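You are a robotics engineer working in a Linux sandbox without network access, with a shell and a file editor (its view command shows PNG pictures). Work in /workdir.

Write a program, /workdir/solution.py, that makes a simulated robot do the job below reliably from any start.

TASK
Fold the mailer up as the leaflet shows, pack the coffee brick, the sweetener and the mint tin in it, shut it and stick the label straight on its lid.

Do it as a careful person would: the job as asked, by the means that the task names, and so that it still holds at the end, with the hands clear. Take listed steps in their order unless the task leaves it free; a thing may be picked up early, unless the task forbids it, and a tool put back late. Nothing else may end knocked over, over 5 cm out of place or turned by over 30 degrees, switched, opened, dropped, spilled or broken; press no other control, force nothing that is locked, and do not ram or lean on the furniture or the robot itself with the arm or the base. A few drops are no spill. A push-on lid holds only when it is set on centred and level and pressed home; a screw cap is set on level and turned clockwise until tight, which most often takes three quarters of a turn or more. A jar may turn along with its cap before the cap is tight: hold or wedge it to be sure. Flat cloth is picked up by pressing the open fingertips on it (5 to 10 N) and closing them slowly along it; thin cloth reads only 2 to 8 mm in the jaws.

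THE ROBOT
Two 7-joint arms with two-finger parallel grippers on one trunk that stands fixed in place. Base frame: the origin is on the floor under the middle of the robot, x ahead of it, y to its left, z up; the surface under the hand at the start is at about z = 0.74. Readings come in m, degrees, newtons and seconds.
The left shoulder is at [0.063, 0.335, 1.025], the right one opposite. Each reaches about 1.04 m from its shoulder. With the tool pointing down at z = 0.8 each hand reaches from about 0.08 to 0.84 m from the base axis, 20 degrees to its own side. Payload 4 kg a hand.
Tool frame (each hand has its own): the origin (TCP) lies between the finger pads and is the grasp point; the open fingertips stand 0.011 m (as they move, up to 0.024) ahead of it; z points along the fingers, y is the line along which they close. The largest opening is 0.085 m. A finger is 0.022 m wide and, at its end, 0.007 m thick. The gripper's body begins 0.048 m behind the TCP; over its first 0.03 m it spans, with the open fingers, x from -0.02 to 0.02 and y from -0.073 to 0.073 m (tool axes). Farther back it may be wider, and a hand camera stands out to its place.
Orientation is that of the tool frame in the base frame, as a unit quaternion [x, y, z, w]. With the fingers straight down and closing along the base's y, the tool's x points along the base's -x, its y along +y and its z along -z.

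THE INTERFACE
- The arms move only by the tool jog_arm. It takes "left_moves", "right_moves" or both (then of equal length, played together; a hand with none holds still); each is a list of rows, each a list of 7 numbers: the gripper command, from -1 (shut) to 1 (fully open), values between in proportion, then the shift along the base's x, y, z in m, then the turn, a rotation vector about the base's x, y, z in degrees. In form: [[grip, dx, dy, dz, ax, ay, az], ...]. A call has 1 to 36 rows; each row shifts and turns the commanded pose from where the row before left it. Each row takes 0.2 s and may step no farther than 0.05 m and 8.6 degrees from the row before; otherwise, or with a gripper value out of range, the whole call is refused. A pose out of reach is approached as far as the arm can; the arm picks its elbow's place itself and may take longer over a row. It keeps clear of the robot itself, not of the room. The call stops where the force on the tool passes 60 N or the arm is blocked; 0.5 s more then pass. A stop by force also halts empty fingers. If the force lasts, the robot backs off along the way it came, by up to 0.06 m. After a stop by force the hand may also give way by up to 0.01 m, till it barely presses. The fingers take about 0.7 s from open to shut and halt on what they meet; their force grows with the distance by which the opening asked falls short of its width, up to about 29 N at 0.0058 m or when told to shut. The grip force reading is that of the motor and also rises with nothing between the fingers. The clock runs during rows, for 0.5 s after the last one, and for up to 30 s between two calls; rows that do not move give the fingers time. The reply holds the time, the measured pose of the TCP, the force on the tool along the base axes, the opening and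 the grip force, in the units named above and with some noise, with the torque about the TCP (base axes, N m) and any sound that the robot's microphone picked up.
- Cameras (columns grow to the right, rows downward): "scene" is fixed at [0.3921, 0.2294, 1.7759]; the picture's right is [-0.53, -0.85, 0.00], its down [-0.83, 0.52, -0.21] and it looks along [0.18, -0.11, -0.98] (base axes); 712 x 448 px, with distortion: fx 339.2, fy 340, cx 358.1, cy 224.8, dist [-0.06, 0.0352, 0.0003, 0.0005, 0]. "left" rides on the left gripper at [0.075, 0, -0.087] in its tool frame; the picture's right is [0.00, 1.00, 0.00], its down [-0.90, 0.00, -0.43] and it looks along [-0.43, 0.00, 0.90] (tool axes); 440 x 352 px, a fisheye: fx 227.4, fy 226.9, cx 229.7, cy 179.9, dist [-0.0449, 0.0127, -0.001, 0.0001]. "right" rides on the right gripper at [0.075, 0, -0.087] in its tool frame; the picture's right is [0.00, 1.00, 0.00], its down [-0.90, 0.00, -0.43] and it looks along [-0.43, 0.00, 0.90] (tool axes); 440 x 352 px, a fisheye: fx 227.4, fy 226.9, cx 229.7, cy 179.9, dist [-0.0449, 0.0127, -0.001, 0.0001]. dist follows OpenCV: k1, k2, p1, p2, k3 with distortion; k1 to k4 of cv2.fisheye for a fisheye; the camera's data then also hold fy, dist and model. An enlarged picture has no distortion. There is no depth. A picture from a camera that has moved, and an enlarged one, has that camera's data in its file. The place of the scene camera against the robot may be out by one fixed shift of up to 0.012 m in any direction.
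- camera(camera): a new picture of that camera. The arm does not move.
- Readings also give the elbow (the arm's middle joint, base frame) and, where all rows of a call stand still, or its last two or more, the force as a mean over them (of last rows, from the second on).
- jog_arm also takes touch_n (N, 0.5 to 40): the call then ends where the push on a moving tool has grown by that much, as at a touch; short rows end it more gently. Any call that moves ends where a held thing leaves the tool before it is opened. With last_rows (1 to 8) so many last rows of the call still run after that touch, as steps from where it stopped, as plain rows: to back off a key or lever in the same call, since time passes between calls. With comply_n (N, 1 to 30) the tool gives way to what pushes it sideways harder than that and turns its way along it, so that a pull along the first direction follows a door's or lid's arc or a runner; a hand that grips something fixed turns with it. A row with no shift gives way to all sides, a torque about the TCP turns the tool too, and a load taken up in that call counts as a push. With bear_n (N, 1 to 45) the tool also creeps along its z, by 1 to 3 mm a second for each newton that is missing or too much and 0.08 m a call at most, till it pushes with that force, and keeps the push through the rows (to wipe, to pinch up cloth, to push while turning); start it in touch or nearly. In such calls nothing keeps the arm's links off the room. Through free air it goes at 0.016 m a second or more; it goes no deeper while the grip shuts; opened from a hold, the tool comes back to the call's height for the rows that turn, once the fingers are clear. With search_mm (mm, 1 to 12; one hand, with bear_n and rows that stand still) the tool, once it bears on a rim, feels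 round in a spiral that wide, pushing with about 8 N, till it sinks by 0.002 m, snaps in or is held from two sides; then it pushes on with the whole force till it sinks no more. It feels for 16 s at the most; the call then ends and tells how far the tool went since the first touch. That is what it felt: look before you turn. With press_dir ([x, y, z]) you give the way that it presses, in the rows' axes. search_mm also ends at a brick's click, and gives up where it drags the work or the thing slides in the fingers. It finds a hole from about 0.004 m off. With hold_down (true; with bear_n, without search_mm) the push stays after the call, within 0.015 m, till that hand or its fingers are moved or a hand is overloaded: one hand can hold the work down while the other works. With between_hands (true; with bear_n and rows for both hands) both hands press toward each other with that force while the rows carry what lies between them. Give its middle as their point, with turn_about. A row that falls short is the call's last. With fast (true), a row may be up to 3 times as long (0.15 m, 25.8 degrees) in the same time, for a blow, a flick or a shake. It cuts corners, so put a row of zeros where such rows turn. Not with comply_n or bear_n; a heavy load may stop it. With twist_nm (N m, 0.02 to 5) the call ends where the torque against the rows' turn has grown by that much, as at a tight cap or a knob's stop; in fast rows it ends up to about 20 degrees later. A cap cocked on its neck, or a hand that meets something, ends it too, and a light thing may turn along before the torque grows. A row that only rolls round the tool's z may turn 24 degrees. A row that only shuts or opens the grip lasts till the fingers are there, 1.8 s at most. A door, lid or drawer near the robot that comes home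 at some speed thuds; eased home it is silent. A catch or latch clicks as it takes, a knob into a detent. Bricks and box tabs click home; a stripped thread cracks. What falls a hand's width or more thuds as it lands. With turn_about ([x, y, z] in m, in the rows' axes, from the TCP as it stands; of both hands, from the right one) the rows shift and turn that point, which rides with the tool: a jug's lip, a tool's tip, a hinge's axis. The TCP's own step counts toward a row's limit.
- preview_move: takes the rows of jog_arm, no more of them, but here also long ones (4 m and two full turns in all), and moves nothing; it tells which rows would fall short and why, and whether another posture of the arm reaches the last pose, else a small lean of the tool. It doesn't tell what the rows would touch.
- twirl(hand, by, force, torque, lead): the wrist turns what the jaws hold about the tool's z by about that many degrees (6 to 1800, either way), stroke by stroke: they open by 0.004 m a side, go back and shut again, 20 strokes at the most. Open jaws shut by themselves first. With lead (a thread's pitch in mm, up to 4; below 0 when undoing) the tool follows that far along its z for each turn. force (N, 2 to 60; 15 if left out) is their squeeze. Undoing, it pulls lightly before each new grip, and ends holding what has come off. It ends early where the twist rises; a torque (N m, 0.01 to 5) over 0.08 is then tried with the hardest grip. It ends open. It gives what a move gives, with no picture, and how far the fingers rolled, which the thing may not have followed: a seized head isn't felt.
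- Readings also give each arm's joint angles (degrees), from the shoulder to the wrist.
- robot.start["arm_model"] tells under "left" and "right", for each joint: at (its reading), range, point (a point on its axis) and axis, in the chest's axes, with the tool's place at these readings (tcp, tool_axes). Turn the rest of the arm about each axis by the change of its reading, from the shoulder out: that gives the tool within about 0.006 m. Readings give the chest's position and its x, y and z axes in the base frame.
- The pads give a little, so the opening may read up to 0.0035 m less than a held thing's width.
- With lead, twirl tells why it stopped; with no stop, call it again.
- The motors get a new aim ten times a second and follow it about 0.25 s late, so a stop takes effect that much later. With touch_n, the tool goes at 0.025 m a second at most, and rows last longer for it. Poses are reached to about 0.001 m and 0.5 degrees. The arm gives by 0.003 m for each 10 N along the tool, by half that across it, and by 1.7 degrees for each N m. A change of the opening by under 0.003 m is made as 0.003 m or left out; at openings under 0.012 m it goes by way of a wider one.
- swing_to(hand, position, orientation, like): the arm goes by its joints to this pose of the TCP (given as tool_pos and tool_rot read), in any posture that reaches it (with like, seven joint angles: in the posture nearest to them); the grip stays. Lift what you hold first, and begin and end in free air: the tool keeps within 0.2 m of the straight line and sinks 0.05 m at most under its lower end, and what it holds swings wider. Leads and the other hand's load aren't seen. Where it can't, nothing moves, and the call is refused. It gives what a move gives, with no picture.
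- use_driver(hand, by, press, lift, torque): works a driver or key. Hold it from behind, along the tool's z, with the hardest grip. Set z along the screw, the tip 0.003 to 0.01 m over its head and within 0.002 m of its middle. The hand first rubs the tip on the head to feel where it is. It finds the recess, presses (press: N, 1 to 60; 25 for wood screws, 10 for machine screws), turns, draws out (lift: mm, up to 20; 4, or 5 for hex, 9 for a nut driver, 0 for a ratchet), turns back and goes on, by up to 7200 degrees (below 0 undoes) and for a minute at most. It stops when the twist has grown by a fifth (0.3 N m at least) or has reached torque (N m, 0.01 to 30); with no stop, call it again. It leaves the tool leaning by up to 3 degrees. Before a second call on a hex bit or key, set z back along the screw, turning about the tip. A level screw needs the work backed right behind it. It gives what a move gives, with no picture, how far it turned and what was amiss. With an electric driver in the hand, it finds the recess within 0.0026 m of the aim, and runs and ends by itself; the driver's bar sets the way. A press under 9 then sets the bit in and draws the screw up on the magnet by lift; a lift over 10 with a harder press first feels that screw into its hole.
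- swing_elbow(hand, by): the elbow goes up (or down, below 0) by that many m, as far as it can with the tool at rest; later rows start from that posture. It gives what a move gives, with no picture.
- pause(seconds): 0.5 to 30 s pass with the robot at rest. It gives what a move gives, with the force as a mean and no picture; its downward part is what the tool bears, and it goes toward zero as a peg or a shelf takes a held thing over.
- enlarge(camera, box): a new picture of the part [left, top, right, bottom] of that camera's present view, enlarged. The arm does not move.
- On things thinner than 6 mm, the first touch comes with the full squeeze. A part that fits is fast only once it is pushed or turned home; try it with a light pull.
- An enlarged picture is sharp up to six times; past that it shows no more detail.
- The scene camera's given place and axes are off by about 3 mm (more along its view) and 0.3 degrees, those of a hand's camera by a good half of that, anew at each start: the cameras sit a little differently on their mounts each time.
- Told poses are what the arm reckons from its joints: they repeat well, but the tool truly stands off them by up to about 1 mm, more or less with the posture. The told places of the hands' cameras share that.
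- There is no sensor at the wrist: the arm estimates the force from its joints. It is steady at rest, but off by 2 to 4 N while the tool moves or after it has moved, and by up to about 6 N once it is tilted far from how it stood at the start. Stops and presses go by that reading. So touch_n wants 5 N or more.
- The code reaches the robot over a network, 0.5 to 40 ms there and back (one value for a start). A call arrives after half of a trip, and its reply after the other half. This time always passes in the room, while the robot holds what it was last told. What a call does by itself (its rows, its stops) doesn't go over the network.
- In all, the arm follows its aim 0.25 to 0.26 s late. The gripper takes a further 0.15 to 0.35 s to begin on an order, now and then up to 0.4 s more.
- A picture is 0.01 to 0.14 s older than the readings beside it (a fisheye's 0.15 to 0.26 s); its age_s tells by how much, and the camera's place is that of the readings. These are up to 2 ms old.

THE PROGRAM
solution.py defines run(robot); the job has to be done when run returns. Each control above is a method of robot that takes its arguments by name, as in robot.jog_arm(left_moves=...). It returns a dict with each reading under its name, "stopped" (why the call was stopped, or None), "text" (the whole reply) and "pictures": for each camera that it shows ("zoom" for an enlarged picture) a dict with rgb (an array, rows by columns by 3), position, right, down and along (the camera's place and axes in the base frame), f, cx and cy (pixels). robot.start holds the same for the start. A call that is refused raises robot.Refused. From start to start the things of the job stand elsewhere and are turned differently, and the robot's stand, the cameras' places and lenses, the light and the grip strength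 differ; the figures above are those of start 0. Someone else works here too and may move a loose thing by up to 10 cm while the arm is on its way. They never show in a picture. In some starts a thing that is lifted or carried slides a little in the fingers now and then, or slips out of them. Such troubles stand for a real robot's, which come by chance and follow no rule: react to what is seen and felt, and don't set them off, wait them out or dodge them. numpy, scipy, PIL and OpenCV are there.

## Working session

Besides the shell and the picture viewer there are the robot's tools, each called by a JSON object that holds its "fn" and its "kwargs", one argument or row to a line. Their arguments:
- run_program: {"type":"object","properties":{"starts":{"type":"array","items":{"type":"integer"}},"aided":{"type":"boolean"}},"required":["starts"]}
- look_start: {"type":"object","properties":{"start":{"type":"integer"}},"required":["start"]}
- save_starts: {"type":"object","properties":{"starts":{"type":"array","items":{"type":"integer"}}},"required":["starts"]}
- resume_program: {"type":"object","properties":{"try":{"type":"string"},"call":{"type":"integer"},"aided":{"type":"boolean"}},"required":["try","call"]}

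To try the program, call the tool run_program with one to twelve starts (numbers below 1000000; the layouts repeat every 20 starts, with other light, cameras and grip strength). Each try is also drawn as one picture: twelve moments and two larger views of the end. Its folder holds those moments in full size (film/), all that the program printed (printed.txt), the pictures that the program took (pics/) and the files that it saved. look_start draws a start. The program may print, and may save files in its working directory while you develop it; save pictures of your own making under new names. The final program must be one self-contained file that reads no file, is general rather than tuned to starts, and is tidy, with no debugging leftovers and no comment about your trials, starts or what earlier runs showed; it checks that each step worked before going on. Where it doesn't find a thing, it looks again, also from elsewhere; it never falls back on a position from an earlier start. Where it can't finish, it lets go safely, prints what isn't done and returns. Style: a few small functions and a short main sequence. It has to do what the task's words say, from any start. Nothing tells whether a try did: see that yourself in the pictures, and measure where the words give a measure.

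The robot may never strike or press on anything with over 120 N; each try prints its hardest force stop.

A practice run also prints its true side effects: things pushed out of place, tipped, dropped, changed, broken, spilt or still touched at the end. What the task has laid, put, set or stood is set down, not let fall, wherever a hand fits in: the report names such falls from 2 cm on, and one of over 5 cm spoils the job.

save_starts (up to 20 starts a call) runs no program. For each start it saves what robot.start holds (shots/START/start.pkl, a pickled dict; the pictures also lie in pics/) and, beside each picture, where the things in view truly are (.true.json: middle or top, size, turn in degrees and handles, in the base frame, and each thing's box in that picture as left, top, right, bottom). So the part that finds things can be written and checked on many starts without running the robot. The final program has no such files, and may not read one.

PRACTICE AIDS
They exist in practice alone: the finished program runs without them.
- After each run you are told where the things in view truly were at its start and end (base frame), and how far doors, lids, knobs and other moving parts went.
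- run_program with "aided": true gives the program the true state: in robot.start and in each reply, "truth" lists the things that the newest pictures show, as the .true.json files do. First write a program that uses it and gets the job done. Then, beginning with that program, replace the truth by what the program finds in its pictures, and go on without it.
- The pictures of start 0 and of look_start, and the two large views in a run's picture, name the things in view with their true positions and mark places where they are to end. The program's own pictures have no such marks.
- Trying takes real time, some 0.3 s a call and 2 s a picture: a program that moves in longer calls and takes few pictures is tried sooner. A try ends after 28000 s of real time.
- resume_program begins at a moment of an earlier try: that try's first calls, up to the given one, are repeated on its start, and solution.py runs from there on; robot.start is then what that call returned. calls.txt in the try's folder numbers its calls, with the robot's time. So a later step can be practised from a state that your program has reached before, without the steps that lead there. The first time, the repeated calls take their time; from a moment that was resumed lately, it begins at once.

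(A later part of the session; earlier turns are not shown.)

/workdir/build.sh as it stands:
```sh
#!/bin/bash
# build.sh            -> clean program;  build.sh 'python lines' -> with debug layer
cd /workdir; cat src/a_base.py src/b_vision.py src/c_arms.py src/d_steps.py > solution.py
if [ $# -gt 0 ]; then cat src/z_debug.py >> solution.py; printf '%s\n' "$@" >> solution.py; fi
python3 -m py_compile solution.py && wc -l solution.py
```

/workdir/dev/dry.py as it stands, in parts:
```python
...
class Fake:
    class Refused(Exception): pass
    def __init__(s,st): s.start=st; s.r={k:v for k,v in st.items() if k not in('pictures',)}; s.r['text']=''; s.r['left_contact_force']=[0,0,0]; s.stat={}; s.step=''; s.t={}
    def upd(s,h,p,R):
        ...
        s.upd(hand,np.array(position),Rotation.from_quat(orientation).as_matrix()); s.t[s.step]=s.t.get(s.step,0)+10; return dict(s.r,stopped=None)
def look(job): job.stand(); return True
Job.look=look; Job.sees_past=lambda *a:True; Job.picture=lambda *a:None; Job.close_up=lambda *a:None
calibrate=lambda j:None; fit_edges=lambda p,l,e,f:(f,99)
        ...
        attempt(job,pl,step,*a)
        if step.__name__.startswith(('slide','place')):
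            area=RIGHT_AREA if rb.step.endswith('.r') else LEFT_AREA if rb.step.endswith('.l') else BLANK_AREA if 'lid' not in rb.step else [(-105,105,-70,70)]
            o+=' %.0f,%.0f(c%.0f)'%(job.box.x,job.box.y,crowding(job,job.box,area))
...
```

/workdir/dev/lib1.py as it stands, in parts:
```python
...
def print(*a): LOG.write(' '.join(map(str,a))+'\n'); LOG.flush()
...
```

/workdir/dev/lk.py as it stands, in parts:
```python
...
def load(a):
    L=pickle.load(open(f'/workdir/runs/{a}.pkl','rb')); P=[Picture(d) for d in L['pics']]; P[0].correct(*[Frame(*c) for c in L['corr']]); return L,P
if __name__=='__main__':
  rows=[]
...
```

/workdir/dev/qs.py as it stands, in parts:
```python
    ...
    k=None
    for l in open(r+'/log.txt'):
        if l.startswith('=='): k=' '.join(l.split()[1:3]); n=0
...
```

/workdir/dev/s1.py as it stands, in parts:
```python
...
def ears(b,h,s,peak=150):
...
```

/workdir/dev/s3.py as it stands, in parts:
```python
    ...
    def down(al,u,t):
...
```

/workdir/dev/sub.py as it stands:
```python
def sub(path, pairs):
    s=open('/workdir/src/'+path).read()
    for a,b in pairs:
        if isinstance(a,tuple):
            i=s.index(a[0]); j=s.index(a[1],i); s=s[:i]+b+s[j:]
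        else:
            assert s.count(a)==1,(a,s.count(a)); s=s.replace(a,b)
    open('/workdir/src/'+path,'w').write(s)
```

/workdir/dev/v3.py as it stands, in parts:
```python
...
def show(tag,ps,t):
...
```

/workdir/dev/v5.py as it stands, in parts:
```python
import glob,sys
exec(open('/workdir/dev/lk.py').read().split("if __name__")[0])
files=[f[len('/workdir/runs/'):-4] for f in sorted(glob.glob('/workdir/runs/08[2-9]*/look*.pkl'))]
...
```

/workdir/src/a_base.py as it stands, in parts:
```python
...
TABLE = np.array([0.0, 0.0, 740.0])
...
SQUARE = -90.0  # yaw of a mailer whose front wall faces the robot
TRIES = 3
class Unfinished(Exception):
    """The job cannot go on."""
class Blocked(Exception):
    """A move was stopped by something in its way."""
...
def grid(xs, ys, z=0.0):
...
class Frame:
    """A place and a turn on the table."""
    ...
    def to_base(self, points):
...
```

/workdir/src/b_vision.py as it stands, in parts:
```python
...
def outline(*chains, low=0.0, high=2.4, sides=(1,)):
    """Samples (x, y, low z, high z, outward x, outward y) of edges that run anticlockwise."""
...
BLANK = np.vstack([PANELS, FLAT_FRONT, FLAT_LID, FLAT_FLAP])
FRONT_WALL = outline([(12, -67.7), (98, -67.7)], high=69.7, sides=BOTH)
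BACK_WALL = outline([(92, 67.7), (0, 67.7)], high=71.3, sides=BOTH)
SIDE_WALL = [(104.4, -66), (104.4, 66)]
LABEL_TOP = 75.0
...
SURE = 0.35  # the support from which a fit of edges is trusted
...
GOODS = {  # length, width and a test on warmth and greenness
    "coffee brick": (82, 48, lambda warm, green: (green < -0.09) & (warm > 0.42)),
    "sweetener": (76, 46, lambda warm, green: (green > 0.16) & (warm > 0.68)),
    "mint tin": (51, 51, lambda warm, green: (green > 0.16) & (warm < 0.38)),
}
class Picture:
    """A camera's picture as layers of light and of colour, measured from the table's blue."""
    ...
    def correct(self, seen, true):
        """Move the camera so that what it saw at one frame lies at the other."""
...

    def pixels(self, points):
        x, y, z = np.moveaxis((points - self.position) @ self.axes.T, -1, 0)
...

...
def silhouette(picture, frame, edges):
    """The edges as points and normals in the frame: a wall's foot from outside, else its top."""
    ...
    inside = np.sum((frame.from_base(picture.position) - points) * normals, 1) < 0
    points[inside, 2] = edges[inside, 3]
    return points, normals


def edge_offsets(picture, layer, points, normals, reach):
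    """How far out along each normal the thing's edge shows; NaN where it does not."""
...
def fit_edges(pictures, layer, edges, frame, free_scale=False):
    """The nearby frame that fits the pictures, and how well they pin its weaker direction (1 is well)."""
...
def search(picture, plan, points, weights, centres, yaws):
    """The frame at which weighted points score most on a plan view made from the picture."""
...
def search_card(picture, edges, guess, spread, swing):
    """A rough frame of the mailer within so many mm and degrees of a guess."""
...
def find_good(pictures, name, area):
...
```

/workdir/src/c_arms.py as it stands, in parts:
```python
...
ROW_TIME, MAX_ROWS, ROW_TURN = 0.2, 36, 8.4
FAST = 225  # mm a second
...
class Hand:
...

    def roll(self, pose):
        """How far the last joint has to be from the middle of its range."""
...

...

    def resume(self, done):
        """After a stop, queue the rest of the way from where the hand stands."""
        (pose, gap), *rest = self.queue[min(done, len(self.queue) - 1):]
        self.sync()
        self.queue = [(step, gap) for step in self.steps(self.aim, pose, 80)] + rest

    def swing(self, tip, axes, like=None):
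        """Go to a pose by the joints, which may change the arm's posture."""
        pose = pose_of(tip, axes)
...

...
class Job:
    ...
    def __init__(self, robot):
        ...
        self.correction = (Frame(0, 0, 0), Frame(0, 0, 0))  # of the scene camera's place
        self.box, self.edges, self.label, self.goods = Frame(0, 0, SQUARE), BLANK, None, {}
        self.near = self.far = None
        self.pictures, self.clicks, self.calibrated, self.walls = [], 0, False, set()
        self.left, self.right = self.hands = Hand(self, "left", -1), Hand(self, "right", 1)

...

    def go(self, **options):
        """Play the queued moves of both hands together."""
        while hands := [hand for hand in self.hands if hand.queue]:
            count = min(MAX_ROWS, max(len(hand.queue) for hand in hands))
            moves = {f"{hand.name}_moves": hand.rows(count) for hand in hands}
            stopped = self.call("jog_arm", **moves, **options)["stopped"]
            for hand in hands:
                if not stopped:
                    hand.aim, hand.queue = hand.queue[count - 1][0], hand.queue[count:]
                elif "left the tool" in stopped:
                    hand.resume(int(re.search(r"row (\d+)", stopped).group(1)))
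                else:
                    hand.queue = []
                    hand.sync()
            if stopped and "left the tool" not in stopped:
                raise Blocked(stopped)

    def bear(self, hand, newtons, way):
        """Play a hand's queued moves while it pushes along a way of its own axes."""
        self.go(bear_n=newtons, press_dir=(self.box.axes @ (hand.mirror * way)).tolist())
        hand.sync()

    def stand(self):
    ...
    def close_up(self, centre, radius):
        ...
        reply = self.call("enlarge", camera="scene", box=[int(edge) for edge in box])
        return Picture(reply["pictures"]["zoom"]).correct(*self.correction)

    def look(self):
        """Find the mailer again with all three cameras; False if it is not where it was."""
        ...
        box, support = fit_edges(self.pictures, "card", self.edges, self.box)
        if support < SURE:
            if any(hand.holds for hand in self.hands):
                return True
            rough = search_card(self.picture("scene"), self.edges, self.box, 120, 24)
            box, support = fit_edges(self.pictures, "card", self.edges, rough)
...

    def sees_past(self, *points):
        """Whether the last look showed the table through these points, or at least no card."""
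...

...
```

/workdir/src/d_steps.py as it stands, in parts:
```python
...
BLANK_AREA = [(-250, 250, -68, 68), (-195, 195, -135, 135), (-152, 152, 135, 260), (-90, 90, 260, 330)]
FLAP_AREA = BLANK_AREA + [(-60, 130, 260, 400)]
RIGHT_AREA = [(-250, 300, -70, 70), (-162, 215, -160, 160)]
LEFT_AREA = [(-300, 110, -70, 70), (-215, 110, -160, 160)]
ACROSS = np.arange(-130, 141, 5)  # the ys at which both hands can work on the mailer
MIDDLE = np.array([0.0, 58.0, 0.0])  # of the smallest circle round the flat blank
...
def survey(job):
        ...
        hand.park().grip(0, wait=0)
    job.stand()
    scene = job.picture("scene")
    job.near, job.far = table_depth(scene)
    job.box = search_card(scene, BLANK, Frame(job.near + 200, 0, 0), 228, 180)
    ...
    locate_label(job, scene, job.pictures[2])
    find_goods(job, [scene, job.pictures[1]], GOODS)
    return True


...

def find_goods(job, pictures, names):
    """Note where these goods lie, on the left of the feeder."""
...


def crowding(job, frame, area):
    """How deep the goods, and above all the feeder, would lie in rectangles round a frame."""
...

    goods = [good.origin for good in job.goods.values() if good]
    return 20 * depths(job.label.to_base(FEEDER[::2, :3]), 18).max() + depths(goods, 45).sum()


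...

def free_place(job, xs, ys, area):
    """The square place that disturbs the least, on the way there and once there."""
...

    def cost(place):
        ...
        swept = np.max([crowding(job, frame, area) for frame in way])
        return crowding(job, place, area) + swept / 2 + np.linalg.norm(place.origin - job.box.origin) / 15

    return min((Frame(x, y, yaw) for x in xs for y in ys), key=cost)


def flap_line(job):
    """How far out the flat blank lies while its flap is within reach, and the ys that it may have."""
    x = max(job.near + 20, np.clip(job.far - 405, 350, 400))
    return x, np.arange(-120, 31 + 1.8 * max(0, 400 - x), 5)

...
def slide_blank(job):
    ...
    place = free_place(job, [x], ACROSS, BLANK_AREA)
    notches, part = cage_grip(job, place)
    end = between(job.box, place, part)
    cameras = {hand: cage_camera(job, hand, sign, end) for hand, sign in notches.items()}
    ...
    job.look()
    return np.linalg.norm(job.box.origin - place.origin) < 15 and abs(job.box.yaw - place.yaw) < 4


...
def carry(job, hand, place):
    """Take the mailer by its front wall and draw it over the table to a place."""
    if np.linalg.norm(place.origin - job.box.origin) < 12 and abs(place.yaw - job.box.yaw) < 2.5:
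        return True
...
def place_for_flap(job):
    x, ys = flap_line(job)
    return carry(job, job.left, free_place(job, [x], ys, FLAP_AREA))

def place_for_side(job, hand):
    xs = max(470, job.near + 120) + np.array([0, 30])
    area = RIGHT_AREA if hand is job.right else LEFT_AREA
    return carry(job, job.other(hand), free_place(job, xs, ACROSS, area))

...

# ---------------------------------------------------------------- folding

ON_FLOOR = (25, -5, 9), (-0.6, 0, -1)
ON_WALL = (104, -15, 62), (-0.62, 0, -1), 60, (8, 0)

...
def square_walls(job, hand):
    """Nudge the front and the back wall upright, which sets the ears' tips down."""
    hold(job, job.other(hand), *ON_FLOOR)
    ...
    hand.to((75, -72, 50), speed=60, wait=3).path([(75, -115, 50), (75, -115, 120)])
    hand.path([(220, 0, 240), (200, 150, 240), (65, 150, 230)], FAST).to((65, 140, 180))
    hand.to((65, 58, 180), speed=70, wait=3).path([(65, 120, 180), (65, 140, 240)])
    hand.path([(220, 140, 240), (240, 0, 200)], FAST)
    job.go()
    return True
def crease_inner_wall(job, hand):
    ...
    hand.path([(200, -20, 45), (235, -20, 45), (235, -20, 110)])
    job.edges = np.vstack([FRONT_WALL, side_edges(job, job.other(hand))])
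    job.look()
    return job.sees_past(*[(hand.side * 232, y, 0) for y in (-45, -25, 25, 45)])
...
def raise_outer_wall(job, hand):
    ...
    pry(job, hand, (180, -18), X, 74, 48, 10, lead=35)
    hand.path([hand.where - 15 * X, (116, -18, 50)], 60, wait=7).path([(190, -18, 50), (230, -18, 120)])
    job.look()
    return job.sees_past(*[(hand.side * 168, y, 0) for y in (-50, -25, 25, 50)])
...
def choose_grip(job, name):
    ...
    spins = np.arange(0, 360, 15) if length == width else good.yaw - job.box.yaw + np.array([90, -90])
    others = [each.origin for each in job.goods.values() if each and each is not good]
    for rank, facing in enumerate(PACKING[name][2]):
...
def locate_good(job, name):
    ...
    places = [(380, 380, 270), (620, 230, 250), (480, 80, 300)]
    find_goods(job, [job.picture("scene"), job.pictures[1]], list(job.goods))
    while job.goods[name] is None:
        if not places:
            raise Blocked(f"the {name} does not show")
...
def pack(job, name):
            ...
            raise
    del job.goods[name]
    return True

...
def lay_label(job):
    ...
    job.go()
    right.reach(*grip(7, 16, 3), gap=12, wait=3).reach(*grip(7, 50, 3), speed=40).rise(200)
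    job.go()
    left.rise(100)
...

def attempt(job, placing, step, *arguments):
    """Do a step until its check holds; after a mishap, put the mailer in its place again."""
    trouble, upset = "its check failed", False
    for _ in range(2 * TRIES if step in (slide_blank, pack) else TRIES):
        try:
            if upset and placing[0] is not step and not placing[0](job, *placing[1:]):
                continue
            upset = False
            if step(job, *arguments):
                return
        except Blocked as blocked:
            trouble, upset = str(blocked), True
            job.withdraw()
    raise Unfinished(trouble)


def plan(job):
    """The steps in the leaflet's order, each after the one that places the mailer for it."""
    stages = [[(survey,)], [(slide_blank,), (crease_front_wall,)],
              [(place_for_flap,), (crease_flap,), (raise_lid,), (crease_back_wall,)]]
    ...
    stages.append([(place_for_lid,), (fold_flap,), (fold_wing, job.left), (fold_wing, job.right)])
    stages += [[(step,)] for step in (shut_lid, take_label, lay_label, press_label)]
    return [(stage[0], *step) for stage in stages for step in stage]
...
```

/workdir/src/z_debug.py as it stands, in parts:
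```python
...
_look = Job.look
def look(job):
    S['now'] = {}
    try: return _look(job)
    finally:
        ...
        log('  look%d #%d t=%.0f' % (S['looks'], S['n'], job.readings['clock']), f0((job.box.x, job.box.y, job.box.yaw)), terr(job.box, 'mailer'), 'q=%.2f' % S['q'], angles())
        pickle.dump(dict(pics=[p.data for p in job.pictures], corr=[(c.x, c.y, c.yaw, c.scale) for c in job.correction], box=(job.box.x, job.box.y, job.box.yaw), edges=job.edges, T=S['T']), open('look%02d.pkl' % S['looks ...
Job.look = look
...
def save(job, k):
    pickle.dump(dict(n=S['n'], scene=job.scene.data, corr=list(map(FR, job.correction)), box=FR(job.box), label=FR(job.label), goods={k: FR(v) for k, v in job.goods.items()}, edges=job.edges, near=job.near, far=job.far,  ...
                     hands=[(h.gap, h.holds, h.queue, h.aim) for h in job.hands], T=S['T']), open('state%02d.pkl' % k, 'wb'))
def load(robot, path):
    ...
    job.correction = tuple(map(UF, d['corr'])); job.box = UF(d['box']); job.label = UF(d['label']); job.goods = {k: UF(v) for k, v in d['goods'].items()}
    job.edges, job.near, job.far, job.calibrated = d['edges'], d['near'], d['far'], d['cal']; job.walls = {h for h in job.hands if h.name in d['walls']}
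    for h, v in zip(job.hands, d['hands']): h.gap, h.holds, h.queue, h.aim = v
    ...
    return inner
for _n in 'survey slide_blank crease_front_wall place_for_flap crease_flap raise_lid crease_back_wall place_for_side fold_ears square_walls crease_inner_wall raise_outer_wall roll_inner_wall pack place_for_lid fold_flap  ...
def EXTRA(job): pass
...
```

```bash
cd /workdir; cat > /tmp/e.py <<'EOF'
exec(open('dev/sub.py').read())
sub('b_vision.py',[
('''SIDE_WALL = [''','''INNER_FOOT = [(180.5, -60), (180.5, 60)]
SIDE_WALL = ['''),
('''    def pixels(self, points):''','''    def hide(self, centres, radius):
        """Blank out what lies behind balls of this radius."""
        for centre, u, v in zip(centres, *np.nan_to_num(self.pixels(centres), nan=-1e4)):
            size = self.data["f"] * radius / np.linalg.norm(centre - self.position)
            for layer in self.layers.values():
                cv2.circle(layer, (int(u), int(v)), int(size), np.nan, cv2.FILLED)

    def pixels(self, points):'''),
('''    points[inside, 2] = edges[inside, 3]
    return points, normals''','''    points[inside, 2] = edges[inside, 3]
    known = np.isfinite(points[:, 2])
    return points[known], normals[known]'''),
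])
sub('c_arms.py',[
(('''    def resume(self, done):''','''    def swing('''),'''    def resume(self, done):
        """After a call that ended early, queue the rest of the way from where the hand stands."""
        rest = self.queue[done:]
        self.sync()
        self.queue = [(step, gap) for pose, gap in rest[:1] for step in self.steps(self.aim, pose, FAST)]
        self.queue += rest[1:]

'''),
('''    def roll(self, pose):''','''    def forearm(self):
        """Points along the arm from the elbow to the gripper's body."""
        pose, elbow = self.pose, 1000 * self.reading("elbow") - TABLE
        wrist, body = (pose[:3] - back * axes_of(pose)[:, 2] for back in (334, 150))
        return np.vstack([np.linspace(elbow, wrist, 12), np.linspace(wrist, body, 8)])

    def roll(self, pose):'''),
(('''    def go(self, **options):''','''    def bear('''),'''    def go(self, **options):
        """Play the queued moves of both hands together."""
        breaks = 0
        while hands := [hand for hand in self.hands if hand.queue]:
            count = min(MAX_ROWS, max(len(hand.queue) for hand in hands))
            moves = {f"{hand.name}_moves": hand.rows(count) for hand in hands}
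            reply = self.call("jog_arm", **moves, **options)
            stopped = reply["stopped"] or ""
            let_go = re.search(r"row (\\d+).*left the tool", stopped)
            short = re.search(r"out of reach.*?row (\\d+)", reply["text"])
            for hand in hands:
                if let_go or short:
                    hand.resume(int(let_go.group(1)) - 1 if let_go else int(short.group(1)))
                else:
                    hand.aim, hand.queue = hand.queue[count - 1][0], hand.queue[count:]
            breaks += bool(let_go or short)
            if stopped and not let_go or breaks > 8:
                raise Blocked(stopped or "out of reach")
            if any(hand.holds and hand.force[2] < 10 for hand in self.hands):
                raise Blocked("the hold on the mailer is lost")

'''),
('''        return Picture(reply["pictures"]["zoom"]).correct(*self.correction)
''','''        picture = Picture(reply["pictures"]["zoom"]).correct(*self.correction)
        for hand in self.hands:
            picture.hide(hand.forearm(), 65)
        return picture
'''),
('''        if support < SURE:
            if any(hand.holds for hand in self.hands):
                return True
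            rough''','''        if support < SURE and not any(hand.holds for hand in self.hands):
            rough'''),
('''        if support < SURE:
            raise Blocked("the mailer does not show")''','''        if support < SURE:
            raise Blocked("the mailer does not show")'''),
])
sub('d_steps.py',[
(('''FLAP_AREA =''','''ACROSS ='''),'''RIGHT_AREA = [(-250, 250, -68, 68), (-162, 162, -135, 135)]
LEFT_AREA = [(-250, 105, -68, 68), (-162, 105, -135, 135)]
FLAP_ROOM = [(-60, 130, 260, 400)]  # what the hands need round the card
RIGHT_ROOM = [(0, 300, -70, 70), (0, 215, -160, 160)]
LEFT_ROOM = [(-300, 195, -55, 55), (-215, 0, -160, 160)]
'''),
('''    find_goods(job, [scene, job.pictures[1]], GOODS)''','''    find_goods(job, scene, job.pictures[1])'''),
(('''def find_goods(''','''def crowding('''),'''def find_goods(job, *pictures):
    """Note where the unpacked goods lie, on the left of the feeder, and tell which of them show."""
    area = grid(np.arange(job.near, job.far + 30, 2), np.arange(job.label.y + 110, 560, 2), 12)
    found = {name: find_good(pictures, name, area) for name in GOODS if name not in job.packed}
    found = {name: good for name, good in found.items() if good}
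    job.goods.update(found)
    return found


'''),
('''job.goods.values() if good]''','''job.goods.values()]'''),
('''def free_place(job, xs, ys, area):''','''def free_place(job, xs, ys, area, room=()):'''),
('''        return crowding(job, place, area) + swept / 2 + np.linalg.norm(place.origin - job.box.origin) / 15
''','''        distance = np.linalg.norm(place.origin - job.box.origin)
        return crowding(job, place, [*area, *room]) + swept / 2 + distance / 15
'''),
('''    notches, part = cage_grip(job, place)
''','''    if job.calibrated and lies_at(job, place, 15, 4):
        return True
    notches, part = cage_grip(job, place)
'''),
('''    return np.linalg.norm(job.box.origin - place.origin) < 15 and abs(job.box.yaw - place.yaw) < 4
''','''    return lies_at(job, place, 15, 4)
'''),
('''def flap_line(job):''','''def lies_at(job, place, distance, angle):
    return np.linalg.norm(job.box.origin - place.origin) < distance and abs(job.box.yaw - place.yaw) < angle


def flap_line(job):'''),
('''    if np.linalg.norm(place.origin - job.box.origin) < 12 and abs(place.yaw - job.box.yaw) < 2.5:''','''    if lies_at(job, place, 12, 2.5):'''),
('''free_place(job, [x], ys, FLAP_AREA))''','''free_place(job, [x], ys, BLANK_AREA, FLAP_ROOM))'''),
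('''    area = RIGHT_AREA if hand is job.right else LEFT_AREA
    return carry(job, job.other(hand), free_place(job, xs, ACROSS, area))''','''    space = (RIGHT_AREA, RIGHT_ROOM) if hand is job.right else (LEFT_AREA, LEFT_ROOM)
    find_goods(job, job.picture("scene"))
    return carry(job, job.other(hand), free_place(job, xs, ACROSS, *space))'''),
('''

# ---------------------------------------------------------------- folding
''','''

def place_for_label(job):
    """Push the shut mailer out by its front wall if it has come too near for the right arm."""
    hand = job.left
    if job.box.x > 500:
        return True
    hand.to((0, -105, 140), (DOWN, AHEAD), 70, FAST)
    if not job.look():
        return False
    hand.to((0, -105, 25)).to((0, 515 - job.box.x - 78.7, 25), speed=60, wait=1)
    job.box = Frame(515, job.box.y, job.box.yaw)
    hand.to((0, -105, 25)).rise(140)
    job.look()
    return job.box.x > 500


# ---------------------------------------------------------------- folding
'''),
('''    hand.path([(220, 0, 240), (200, 150, 240), (65, 150, 230)], FAST).to((65, 140, 180))
    hand.to((65, 58, 180), speed=70, wait=3).path([(65, 120, 180), (65, 140, 240)])
    hand.path([(220, 140, 240), (240, 0, 200)], FAST)
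''','''    way_round = [(250, -20, 180), (220, 143, 180), (65, 143, 180)]
    hand.path(way_round, FAST).to((65, 58, 180), speed=70, wait=3).to((65, 143, 180))
    hand.path(way_round[1::-1], FAST)
'''),
('''    """Nudge the front and the back wall upright, which sets the ears' tips down."""''','''    """Nudge the front and the back wall upright, so that the side wall can close over the ears."""'''),
('''    job.edges = np.vstack([FRONT_WALL, side_edges(job, job.other(hand))])
''','''    foot = outline(INNER_FOOT, high=np.nan, sides=(hand.side,))
    job.edges = np.vstack([FRONT_WALL, foot, side_edges(job, job.other(hand))])
'''),
('''job.goods.values() if each and each is not good]''','''job.goods.values() if each is not good]'''),
('''    find_goods(job, [job.picture("scene"), job.pictures[1]], list(job.goods))
    while job.goods[name] is None:
''','''    while name not in find_goods(job, job.picture("scene"), job.picture("left")):
'''),
('''        job.stand()
        find_goods(job, [job.picture("scene"), job.picture("left")], [name])
''','''        job.stand()
'''),
('''    del job.goods[name]
''','''    job.packed[name] = job.goods.pop(name)
'''),
('''.reach(*grip(7, 50, 3), speed=40).rise(200)''','''.reach(*grip(7, 50, 3), speed=40)
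    right.reach(*grip(45, 45), speed=100).reach(*grip(130))'''),
(('''def attempt(''','''def plan('''),'''def attempt(job, placing, step, *arguments):
    """Do a step until its check holds; before each new try, look afresh and place the mailer again."""
    trouble = None
    for _ in range(2 * TRIES if step in (slide_blank, pack) else TRIES):
        try:
            if trouble:
                job.withdraw()
                job.look()
                if placing[0] is not step:
                    attempt(job, placing, *placing)
            if step(job, *arguments):
                return
            trouble = "its check failed"
        except Blocked as blocked:
            trouble = str(blocked)
    raise Unfinished(trouble)


'''),
('''(shut_lid, take_label, lay_label, press_label)]''','''(shut_lid, place_for_label, take_label, lay_label, press_label)]'''),
])
sub('c_arms.py',[('''self.box, self.edges, self.label, self.goods = Frame(0, 0, SQUARE), BLANK, None, {}
        self.near = self.far = None
''','''self.box, self.edges, self.goods, self.packed = Frame(0, 0, SQUARE), BLANK, {}, {}
        self.label = self.near = self.far = None
''')])
sub('z_debug.py',[('shut_lid take_label','shut_lid place_for_label take_label'),
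("edges=job.edges, near","packed=list(job.packed), edges=job.edges, near"),
("    job.edges, job.near,","    job.packed = dict.fromkeys(d.get('packed', ()))\n    job.edges, job.near,"),
("edges=job.edges, T=S['T']), open('look","edges=job.edges, T=S['T'], arms=[h.forearm() for h in job.hands]), open('look"),
])
s=open('dev/dry.py').read()
s=s.replace("area=RIGHT_AREA if rb.step.endswith('.r') else LEFT_AREA if","area=RIGHT_AREA+RIGHT_ROOM if rb.step.endswith('.r') else LEFT_AREA+LEFT_ROOM if").replace("step.__name__.startswith(('slide','place'))","step.__name__.startswith(('slide','place')) and 'label' not in rb.step").replace("s.r['left_contact_force']=[0,0,0];","s.r['left_contact_force']=s.r['right_contact_force']=[0,0,32];")
open('dev/dry.py','w').write(s)
EOF
python3 /tmp/e.py && ./build.sh 'LAST=99' && time timeout 550 python3 dev/dry.py 2>&1 | cut -c1-330
```

```text
1502 solution.py
 0 497,20(c0) 400,-15(c0) 492,-15(c0) 492,-15(c0) 510,30(c0) t=497 fold_flap/l:466-721,122 take_label/r:364-512,249 lay_label/r:263-309,257 press_label/r:309-466,255
 1 461,65(c0) 400,30(c0) 470,30(c0) 470,30(c0) 510,30(c0) t=502 crease_flap/r:476-722,79 raise_lid/r:425-730,157 crease_back_wall/r:463-730,39 fold_flap/l:466-721,122 take_label/r:512-599,199 lay_label/r:263-309,257 press_label/r:309-466,255
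 2 453,-45(c0) 400,-85(c0) 470,-25(c45) 470,-130(c0) 510,30(c0) t=498 fold_flap/l:466-721,122 take_label/r:377-512,215 lay_label/r:263-309,257 press_label/r:309-466,255
 3 403,60(c0) 379,50(c0) 500,125(c25) 500,20(c0) 510,30(c0) t=507 raise_lid/r:434-722,161 crease_back_wall/r:460-722,42 fold_flap/l:466-721,122 take_label/r:407-512,188 lay_label/r:263-309,257 press_label/r:309-466,255
 4 449,45(c0) 400,-40(c16) 470,65(c120) 500,-40(c69) 510,30(c0) t=572 slide_blank/l:358-765,106 fold_flap/l:466-721,122 take_label/r:335-512,207 lay_label/r:263-309,257 press_label/r:309-466,255
 5 399,25(c0) 379,25(c7) 470,105(c25) 470,0(c10) 510,30(c0) t=501 fold_flap/l:466-721,122 take_label/r:468-512,182 lay_label/r:263-309,257 press_label/r:309-466,255
 6 505,40(c0) 400,30(c0) 500,30(c0) 500,15(c0) 510,30(c0) t=511 crease_flap/r:476-722,79 raise_lid/r:425-730,157 crease_back_wall/r:463-730,39 pack.c/l:387-499,172 fold_flap/l:466-721,122 take_label/r:263-512,271 lay_label/r:263-309,257 press_label/r:309-466,255
 7 397,-20(c0) 397,-20(c0) 470,-20(c0) 470,-20(c0) 510,30(c0) t=508 pack.c/l:380-498,166 fold_flap/l:466-721,122 take_label/r:512-635,182 lay_label/r:263-309,257 press_label/r:309-466,255
 8 403,-30(c0) 350,-30(c0) 470,15(c23) 470,-55(c10) 510,30(c0) t=509 raise_lid/r:363-669,161 pack.c/l:278-521,161 fold_flap/l:466-721,122 take_label/r:512-555,172 lay_label/r:263-309,257 press_label/r:309-466,255
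 9 401,-95(c0) 350,-95(c0) 470,-95(c0) 470,-110(c0) 510,30(c0) t=536 slide_blank/l:398-760,82 fold_flap/l:466-721,122 take_label/r:255-512,255 lay_label/r:263-309,257 press_label/r:309-466,255
10 403,-55(c0) 379,-85(c0) 470,25(c83) 470,-130(c0) 510,30(c0) t=499 fold_flap/l:466-721,122 take_label/r:512-545,189 lay_label/r:263-309,257 press_label/r:309-466,255
11 397,-45(c0) 397,-45(c0) 470,-50(c3) 470,-110(c0) 510,30(c0) t=492 fold_flap/l:466-721,122 take_label/r:383-512,176 lay_label/r:263-309,257 press_label/r:309-466,255
12 489,100(c0) 400,30(c0) 484,30(c0) 484,30(c0) 510,30(c0) t=499 crease_flap/r:476-722,79 raise_lid/r:425-730,157 crease_back_wall/r:463-730,39 fold_flap/l:466-721,122 take_label/r:457-512,224 lay_label/r:263-309,257 press_label/r:309-466,255
13 403,20(c0) 350,20(c0) 470,105(c42) 470,-10(c0) 510,30(c0) t=508 raise_lid/r:403-687,164 fold_flap/l:466-721,122 take_label/r:511-531,182 lay_label/r:263-309,257 press_label/r:309-466,255
14 501,-35(c0) 400,-35(c0) 496,-35(c0) 496,-50(c0) 510,30(c0) t=506 fold_flap/l:466-721,122 take_label/r:512-669,186 lay_label/r:263-309,257 press_label/r:309-466,255
15 397,-30(c0) 397,-30(c0) 470,-15(c0) 470,-15(c0) 510,30(c0) t=495 fold_flap/l:466-721,122 take_label/r:512-552,193 lay_label/r:263-309,257 press_label/r:309-466,255
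16 457,20(c0) 400,10(c0) 470,10(c0) 470,-35(c0) 510,30(c0) t=500 crease_flap/r:476-717,79 raise_lid/r:409-723,156 crease_back_wall/r:452-723,36 fold_flap/l:466-721,122 take_label/r:410-512,209 lay_label/r:263-309,257 press_label/r:309-466,255
17 497,40(c0) 400,30(c0) 522,90(c18) 522,-15(c0) 510,30(c0) t=505 crease_flap/r:476-722,79 raise_lid/r:425-730,157 crease_back_wall/r:463-730,39 fold_flap/l:466-721,122 take_label/r:364-512,194 lay_label/r:263-309,257 press_label/r:309-466,255
18 453,-90(c0) 400,-110(c0) 500,-55(c53) 500,-130(c15) 510,30(c0) t=504 fold_flap/l:466-721,122 take_label/r:458-512,188 lay_label/r:263-309,257 press_label/r:309-466,255
19 395,-115(c0) 375,-120(c1) 470,-55(c61) 470,-130(c60) 510,30(c0) t=502 fold_flap/l:466-721,122 take_label/r:512-535,172 lay_label/r:263-309,257 press_label/r:309-466,255
{'survey': 8, 'slide_blank': 9, 'crease_front_wall': 31, 'place_for_flap': 9, 'crease_flap': 26, 'raise_lid': 23, 'crease_back_wall': 15, 'place_for_side.r': 8, 'fold_ears.r': 27, 'square_walls.r': 12, 'crease_inner_wall.r': 13, 'raise_outer_wall.r': 12, 'roll_inner_wall.r': 18, 'place_for_side.l': 10, 'fold_ears.l': 28, 'square
real	2m16.021s
user	2m15.484s
sys	0m0.576s
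```

```bash
cd /workdir; grep -c SHORT runs/084_*/log.txt runs/083_*/log.txt; cat > /tmp/e.py <<'EOF'
exec(open('dev/sub.py').read())
sub('c_arms.py',[
('''            if stopped and not let_go or breaks > 8:
                raise Blocked(stopped or "out of reach")
            if any(hand.holds and hand.force[2] < 10 for hand in self.hands):
                raise Blocked("the hold on the mailer is lost")
''','''            if stopped and not let_go or breaks > 8:
                self.halt()
                raise Blocked(stopped or "out of reach")
            if any(hand.holds and hand.force[2] < 10 for hand in self.hands):
                raise Blocked("the hold on the mailer is lost")

    def halt(self):
        """Forget the queued moves."""
        for hand in self.hands:
            hand.queue = []
            hand.sync()
'''),
('''        for hand in self.hands:
            hand.queue = []
            hand.sync()
            if hand.opening >''','''        self.halt()
        for hand in self.hands:
            if hand.opening >'''),
])
sub('d_steps.py',[('np.arange(-120, 31 + 1.8','np.arange(-120, 21 + 1.8')])
EOF
python3 /tmp/e.py; cat > dev/v6.py <<'EOF'
import sys,re,glob
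exec(open('/workdir/dev/lk.py').read().split("if __name__")[0])
for r in sorted(glob.glob('/workdir/runs/08[34]_*')):
    k=None
    for l in open(r+'/log.txt'):
        if l.startswith('=='): k=int(l.split()[1])
        m=re.match(r'  look(\d+) ',l)
        if m and k in (10,11,16,17):
            L,P=load(r.split('/')[-1]+'/look%02d'%int(m[1])); side=1 if k<12 else -1
            t=L['T']['mailer']; T=Frame(t['centre'][0]*1000,t['centre'][1]*1000,t['yaw'])
            foot=outline(INNER_FOOT,high=np.nan,sides=(side,)); o=''
            p=P[2 if side>0 else 1]; pt,n=silhouette(p,T,foot); e=edge_offsets(p,'card',T.to_base(pt),n@T.axes.T,14)
            f,q=fit_edges(P,'card',np.vstack([L['edges'],foot]),Frame(*L['box']))
            print(r[-11:],k,'n=%d/%d med %.1f'%(np.isfinite(e).sum(),len(e),np.nanmedian(e) if np.isfinite(e).any() else 99),'q=%.2f err %.1f %.1f'%(q,f.x-T.x,f.y-T.y),l.split('err')[1].split('q=')[0],l.split('q=')[1][:4],re.findall(r'[lr](?:iw|ow|wt)=\S+',l))
EOF
python3 dev/v6.py
```

```text
runs/084_start25/log.txt:0
runs/084_start28/log.txt:0
runs/084_start29/log.txt:1
runs/084_start37/log.txt:4
runs/083_start19/log.txt:3
runs/083_start4/log.txt:3
runs/083_start8/log.txt:0
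runs/083_start9/log.txt:0
083_start19 10 n=20/20 med -1.5 q=0.49 err 2.7 1.5  2.2,-3.2,-0.5  0.00 ['riw=68']
083_start19 11 n=0/20 med 99.0 q=0.00 err 3.0 -5.0  2.2,-5.2,-0.5  0.00 ['riw=67', 'rwt=9']
083_start19 16 n=20/20 med -5.0 q=0.82 err 1.9 1.6  1.9,1.7,0.1  1.00 ['liw=73', 'riw=96', 'row=90', 'rwt=84']
083_start19 17 n=0/20 med 99.0 q=0.82 err 2.1 0.9  2.2,0.9,-0.1  1.00 ['liw=73', 'riw=96', 'row=90', 'rwt=84']
/083_start4 10 n=20/20 med 0.5 q=0.86 err -0.7 -0.7  -0.7,-0.9,0.1  0.53 ['riw=72', 'rwt=3']
/083_start4 11 n=0/20 med 99.0 q=0.29 err -0.7 -0.8  -0.7,-0.6,0.1  0.53 ['riw=72']
/083_start4 16 n=20/20 med -2.5 q=1.00 err 0.0 0.1  0.0,0.4,-0.0  1.27 ['liw=69', 'riw=96', 'row=90', 'rwt=83']
/083_start4 17 n=0/20 med 99.0 q=1.00 err -0.2 0.7  -0.2,0.6,-0.2  1.27 ['liw=68', 'lwt=8', 'riw=96', 'row=90', 'rwt=83']
084_start25 10 n=16/20 med 0.5 q=0.63 err 0.5 -0.3  0.5,-4.5,-0.3  0.27 ['riw=72']
084_start25 11 n=0/20 med 99.0 q=0.14 err 0.6 -0.2  0.5,-4.5,-0.3  0.33 ['riw=71', 'rwt=3']
084_start25 16 n=20/20 med 0.0 q=1.07 err -0.3 -0.7  -0.3,-1.6,-0.0  1.27 ['liw=72', 'riw=88', 'row=90', 'rwt=92']
084_start25 17 n=0/20 med 99.0 q=1.00 err -0.3 -1.8  -0.3,-1.8,0.1  1.32 ['liw=72', 'riw=88', 'row=90', 'rwt=92']
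084_start28 10 n=17/20 med 2.5 q=0.60 err 2.3 -2.0  -0.4,-2.8,-1.5  0.27 ['riw=71']
084_start28 11 n=0/20 med 99.0 q=0.11 err 2.4 -1.2  -0.4,-2.8,-0.5  0.27 ['riw=70', 'rwt=5']
084_start28 16 n=20/20 med -3.5 q=1.00 err 1.5 -3.3  1.5,-3.1,0.2  1.27 ['liw=72', 'riw=89', 'row=90', 'rwt=90']
084_start28 17 n=0/20 med 99.0 q=1.00 err 1.5 -2.3  1.5,-2.3,0.3  1.27 ['liw=71', 'lwt=4', 'riw=89', 'row=90', 'rwt=90']
084_start29 10 n=20/20 med -1.0 q=0.57 err 2.4 0.9  0.6,-1.0,-1.1  0.20 ['riw=70', 'rwt=7']
084_start29 11 n=0/20 med 99.0 q=0.09 err 2.2 -2.0  0.6,-1.0,-1.1  0.20 ['riw=69', 'rwt=7']
084_start29 16 n=20/20 med 3.5 q=1.00 err 2.2 2.3  2.2,1.8,0.3  1.09 ['liw=71', 'riw=88', 'row=90', 'rwt=91']
084_start29 17 n=0/20 med 99.0 q=0.96 err 2.5 1.1  2.5,1.1,0.1  1.27 ['liw=71', 'lwt=3', 'riw=88', 'row=90', 'rwt=91']
084_start37 10 n=0/20 med 99.0 q=0.26 err 0.8 -7.5  0.7,-7.6,-0.0  0.60 []
084_start37 10 n=16/20 med 1.5 q=0.46 err 0.6 -1.4  0.6,-8.4,-0.0  0.53 ['riw=70']
084_start37 11 n=0/20 med 99.0 q=0.29 err 0.5 -8.4  0.5,-8.6,-0.0  0.60 ['riw=70', 'rwt=3']
084_start37 16 n=0/20 med 99.0 q=0.00 err -1.4 28.3  9.7,25.2,-4.5  0.00 ['riw=90', 'row=90', 'rwt=90']
084_start37 17 n=0/20 med 99.0 q=0.00 err -1.5 25.2  9.7,25.2,-3.5  0.00 ['riw=90', 'row=90', 'rwt=90']
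```

```bash
cd /workdir; cat > /tmp/e.py <<'EOF'
exec(open('dev/sub.py').read())
sub('c_arms.py',[
(('''    def look(self):''','''    def sees_past('''),'''    def glance(self):
        """Take a picture of the mailer with each camera."""
        self.stand()
        self.pictures = [self.close_up(self.box.to_base((0, 60, 0)), 260),
                         self.picture("left"), self.picture("right")]

    def look(self, *more_edges):
        """Find the mailer again; False if it is not where it was."""
        self.glance()
        edges, held = np.vstack([self.edges, *more_edges]), any(hand.holds for hand in self.hands)
        box, support = fit_edges(self.pictures, "card", edges, self.box)
        if support < SURE and not held:
            rough = search_card(self.picture("scene"), edges, self.box, 120, 24)
            box, support = fit_edges(self.pictures, "card", edges, rough)
        if support < (SURE / 2 if held else SURE):
            raise Blocked("the mailer does not show")
        moved = np.linalg.norm(box.origin - self.box.origin) > 25
        self.box = box
        return not moved

'''),
])
sub('d_steps.py',[
('''    foot = outline(INNER_FOOT, high=np.nan, sides=(hand.side,))
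    job.edges = np.vstack([FRONT_WALL, foot, side_edges(job, job.other(hand))])
    job.look()
''','''    job.edges = np.vstack([FRONT_WALL, side_edges(job, job.other(hand))])
    job.look(outline(INNER_FOOT, high=np.nan, sides=(hand.side,)))
'''),
('''(230, -18, 120)])
    job.look()''','''(230, -18, 120)])
    job.glance()'''),
])
sub('z_debug.py',[('def look(job):','def look(job, *a):'),('return _look(job)','return _look(job, *a)')])
s=open('dev/dry.py').read().replace('def look(job): job.stand(); return True','def look(job,*a): job.stand(); return True').replace('Job.look=look;','Job.look=Job.glance=look;'); open('dev/dry.py','w').write(s)
EOF
python3 /tmp/e.py; grep -h SHORT runs/083_*/log.txt | cut -c1-150; ./build.sh 'LAST=99'; python3 dev/dry.py 17 | head -1; cat > /tmp/t.py <<'EOF'
exec(open('/workdir/dev/lk.py').read().split("if __name__")[0])
L,P=load('084_start37/look16'); p=P[0]
p.hide(np.linspace((300,300,500),(500,200,200),10),65); p.hide(np.array([[0,0,5000.]]),65)
print(np.isnan(p.layers['card']).mean(), np.isnan(p.layers['light']).mean(), p.layers['card'].dtype, fit_edges(P,'card',L['edges'],Frame(*L['box']))[1])
EOF
python3 /tmp/t.py
```

```text
   TEXT #193 left hand SHORT: row 6 (row 6: the arm would meet the other arm; short by 0.011 m and 0.0 degrees)
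   TEXT #193 right hand SHORT: row 6 (row 6: the arm would meet the other arm; short by 0.021 m and 0.0 degrees)
   TEXT #221 right hand SHORT: row 26 (row 26: joint 6, 7 at its end; short by 0.001 m and 3.0 degrees)
   TEXT #201 left hand SHORT: row 9 (row 9: joint 7 at its end; short by 0.007 m and 2.0 degrees)
   TEXT #219 left hand SHORT: row 10 (row 10: the arm would meet the other arm; short by 0.009 m and 3.0 degrees)
   TEXT #247 right hand SHORT: row 27 (row 27: joint 6, 7 at its end; short by 0.003 m and 4.0 degrees)
1512 solution.py
17 497,40(c0) 400,20(c180) 522,90(c18) 522,-15(c0) 510,30(c0) t=505 crease_flap/r:476-719,79 raise_lid/r:417-726,156 crease_back_wall/r:457-726,38 fold_flap/l:466-721,122 take_label/r:364-512,194 lay_label/r:263-309,257 press_label/r:309-466,255
0.16454167813618278 0.16454167813618278 float32 0.0
```

```bash
cd /workdir; sed -i 's/np.arange(-120, 21 + 1.8/np.arange(-120, 31 + 1.8/' src/d_steps.py; ./build.sh 'LAST=99'; cat > sm.sh <<'EOF'
#!/bin/bash
for d in runs/$1_start*; do echo "#### $d"; awk '/^==/{s=$2" "$3" "$4} /FAILED|BLOCKED|UNFIN|END|Trace|Error|SHORT|limit|blocked/{print s" :: "$0}' $d/log.txt | cut -c1-170; done
EOF
chmod +x sm.sh
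```

```text
1512 solution.py
```

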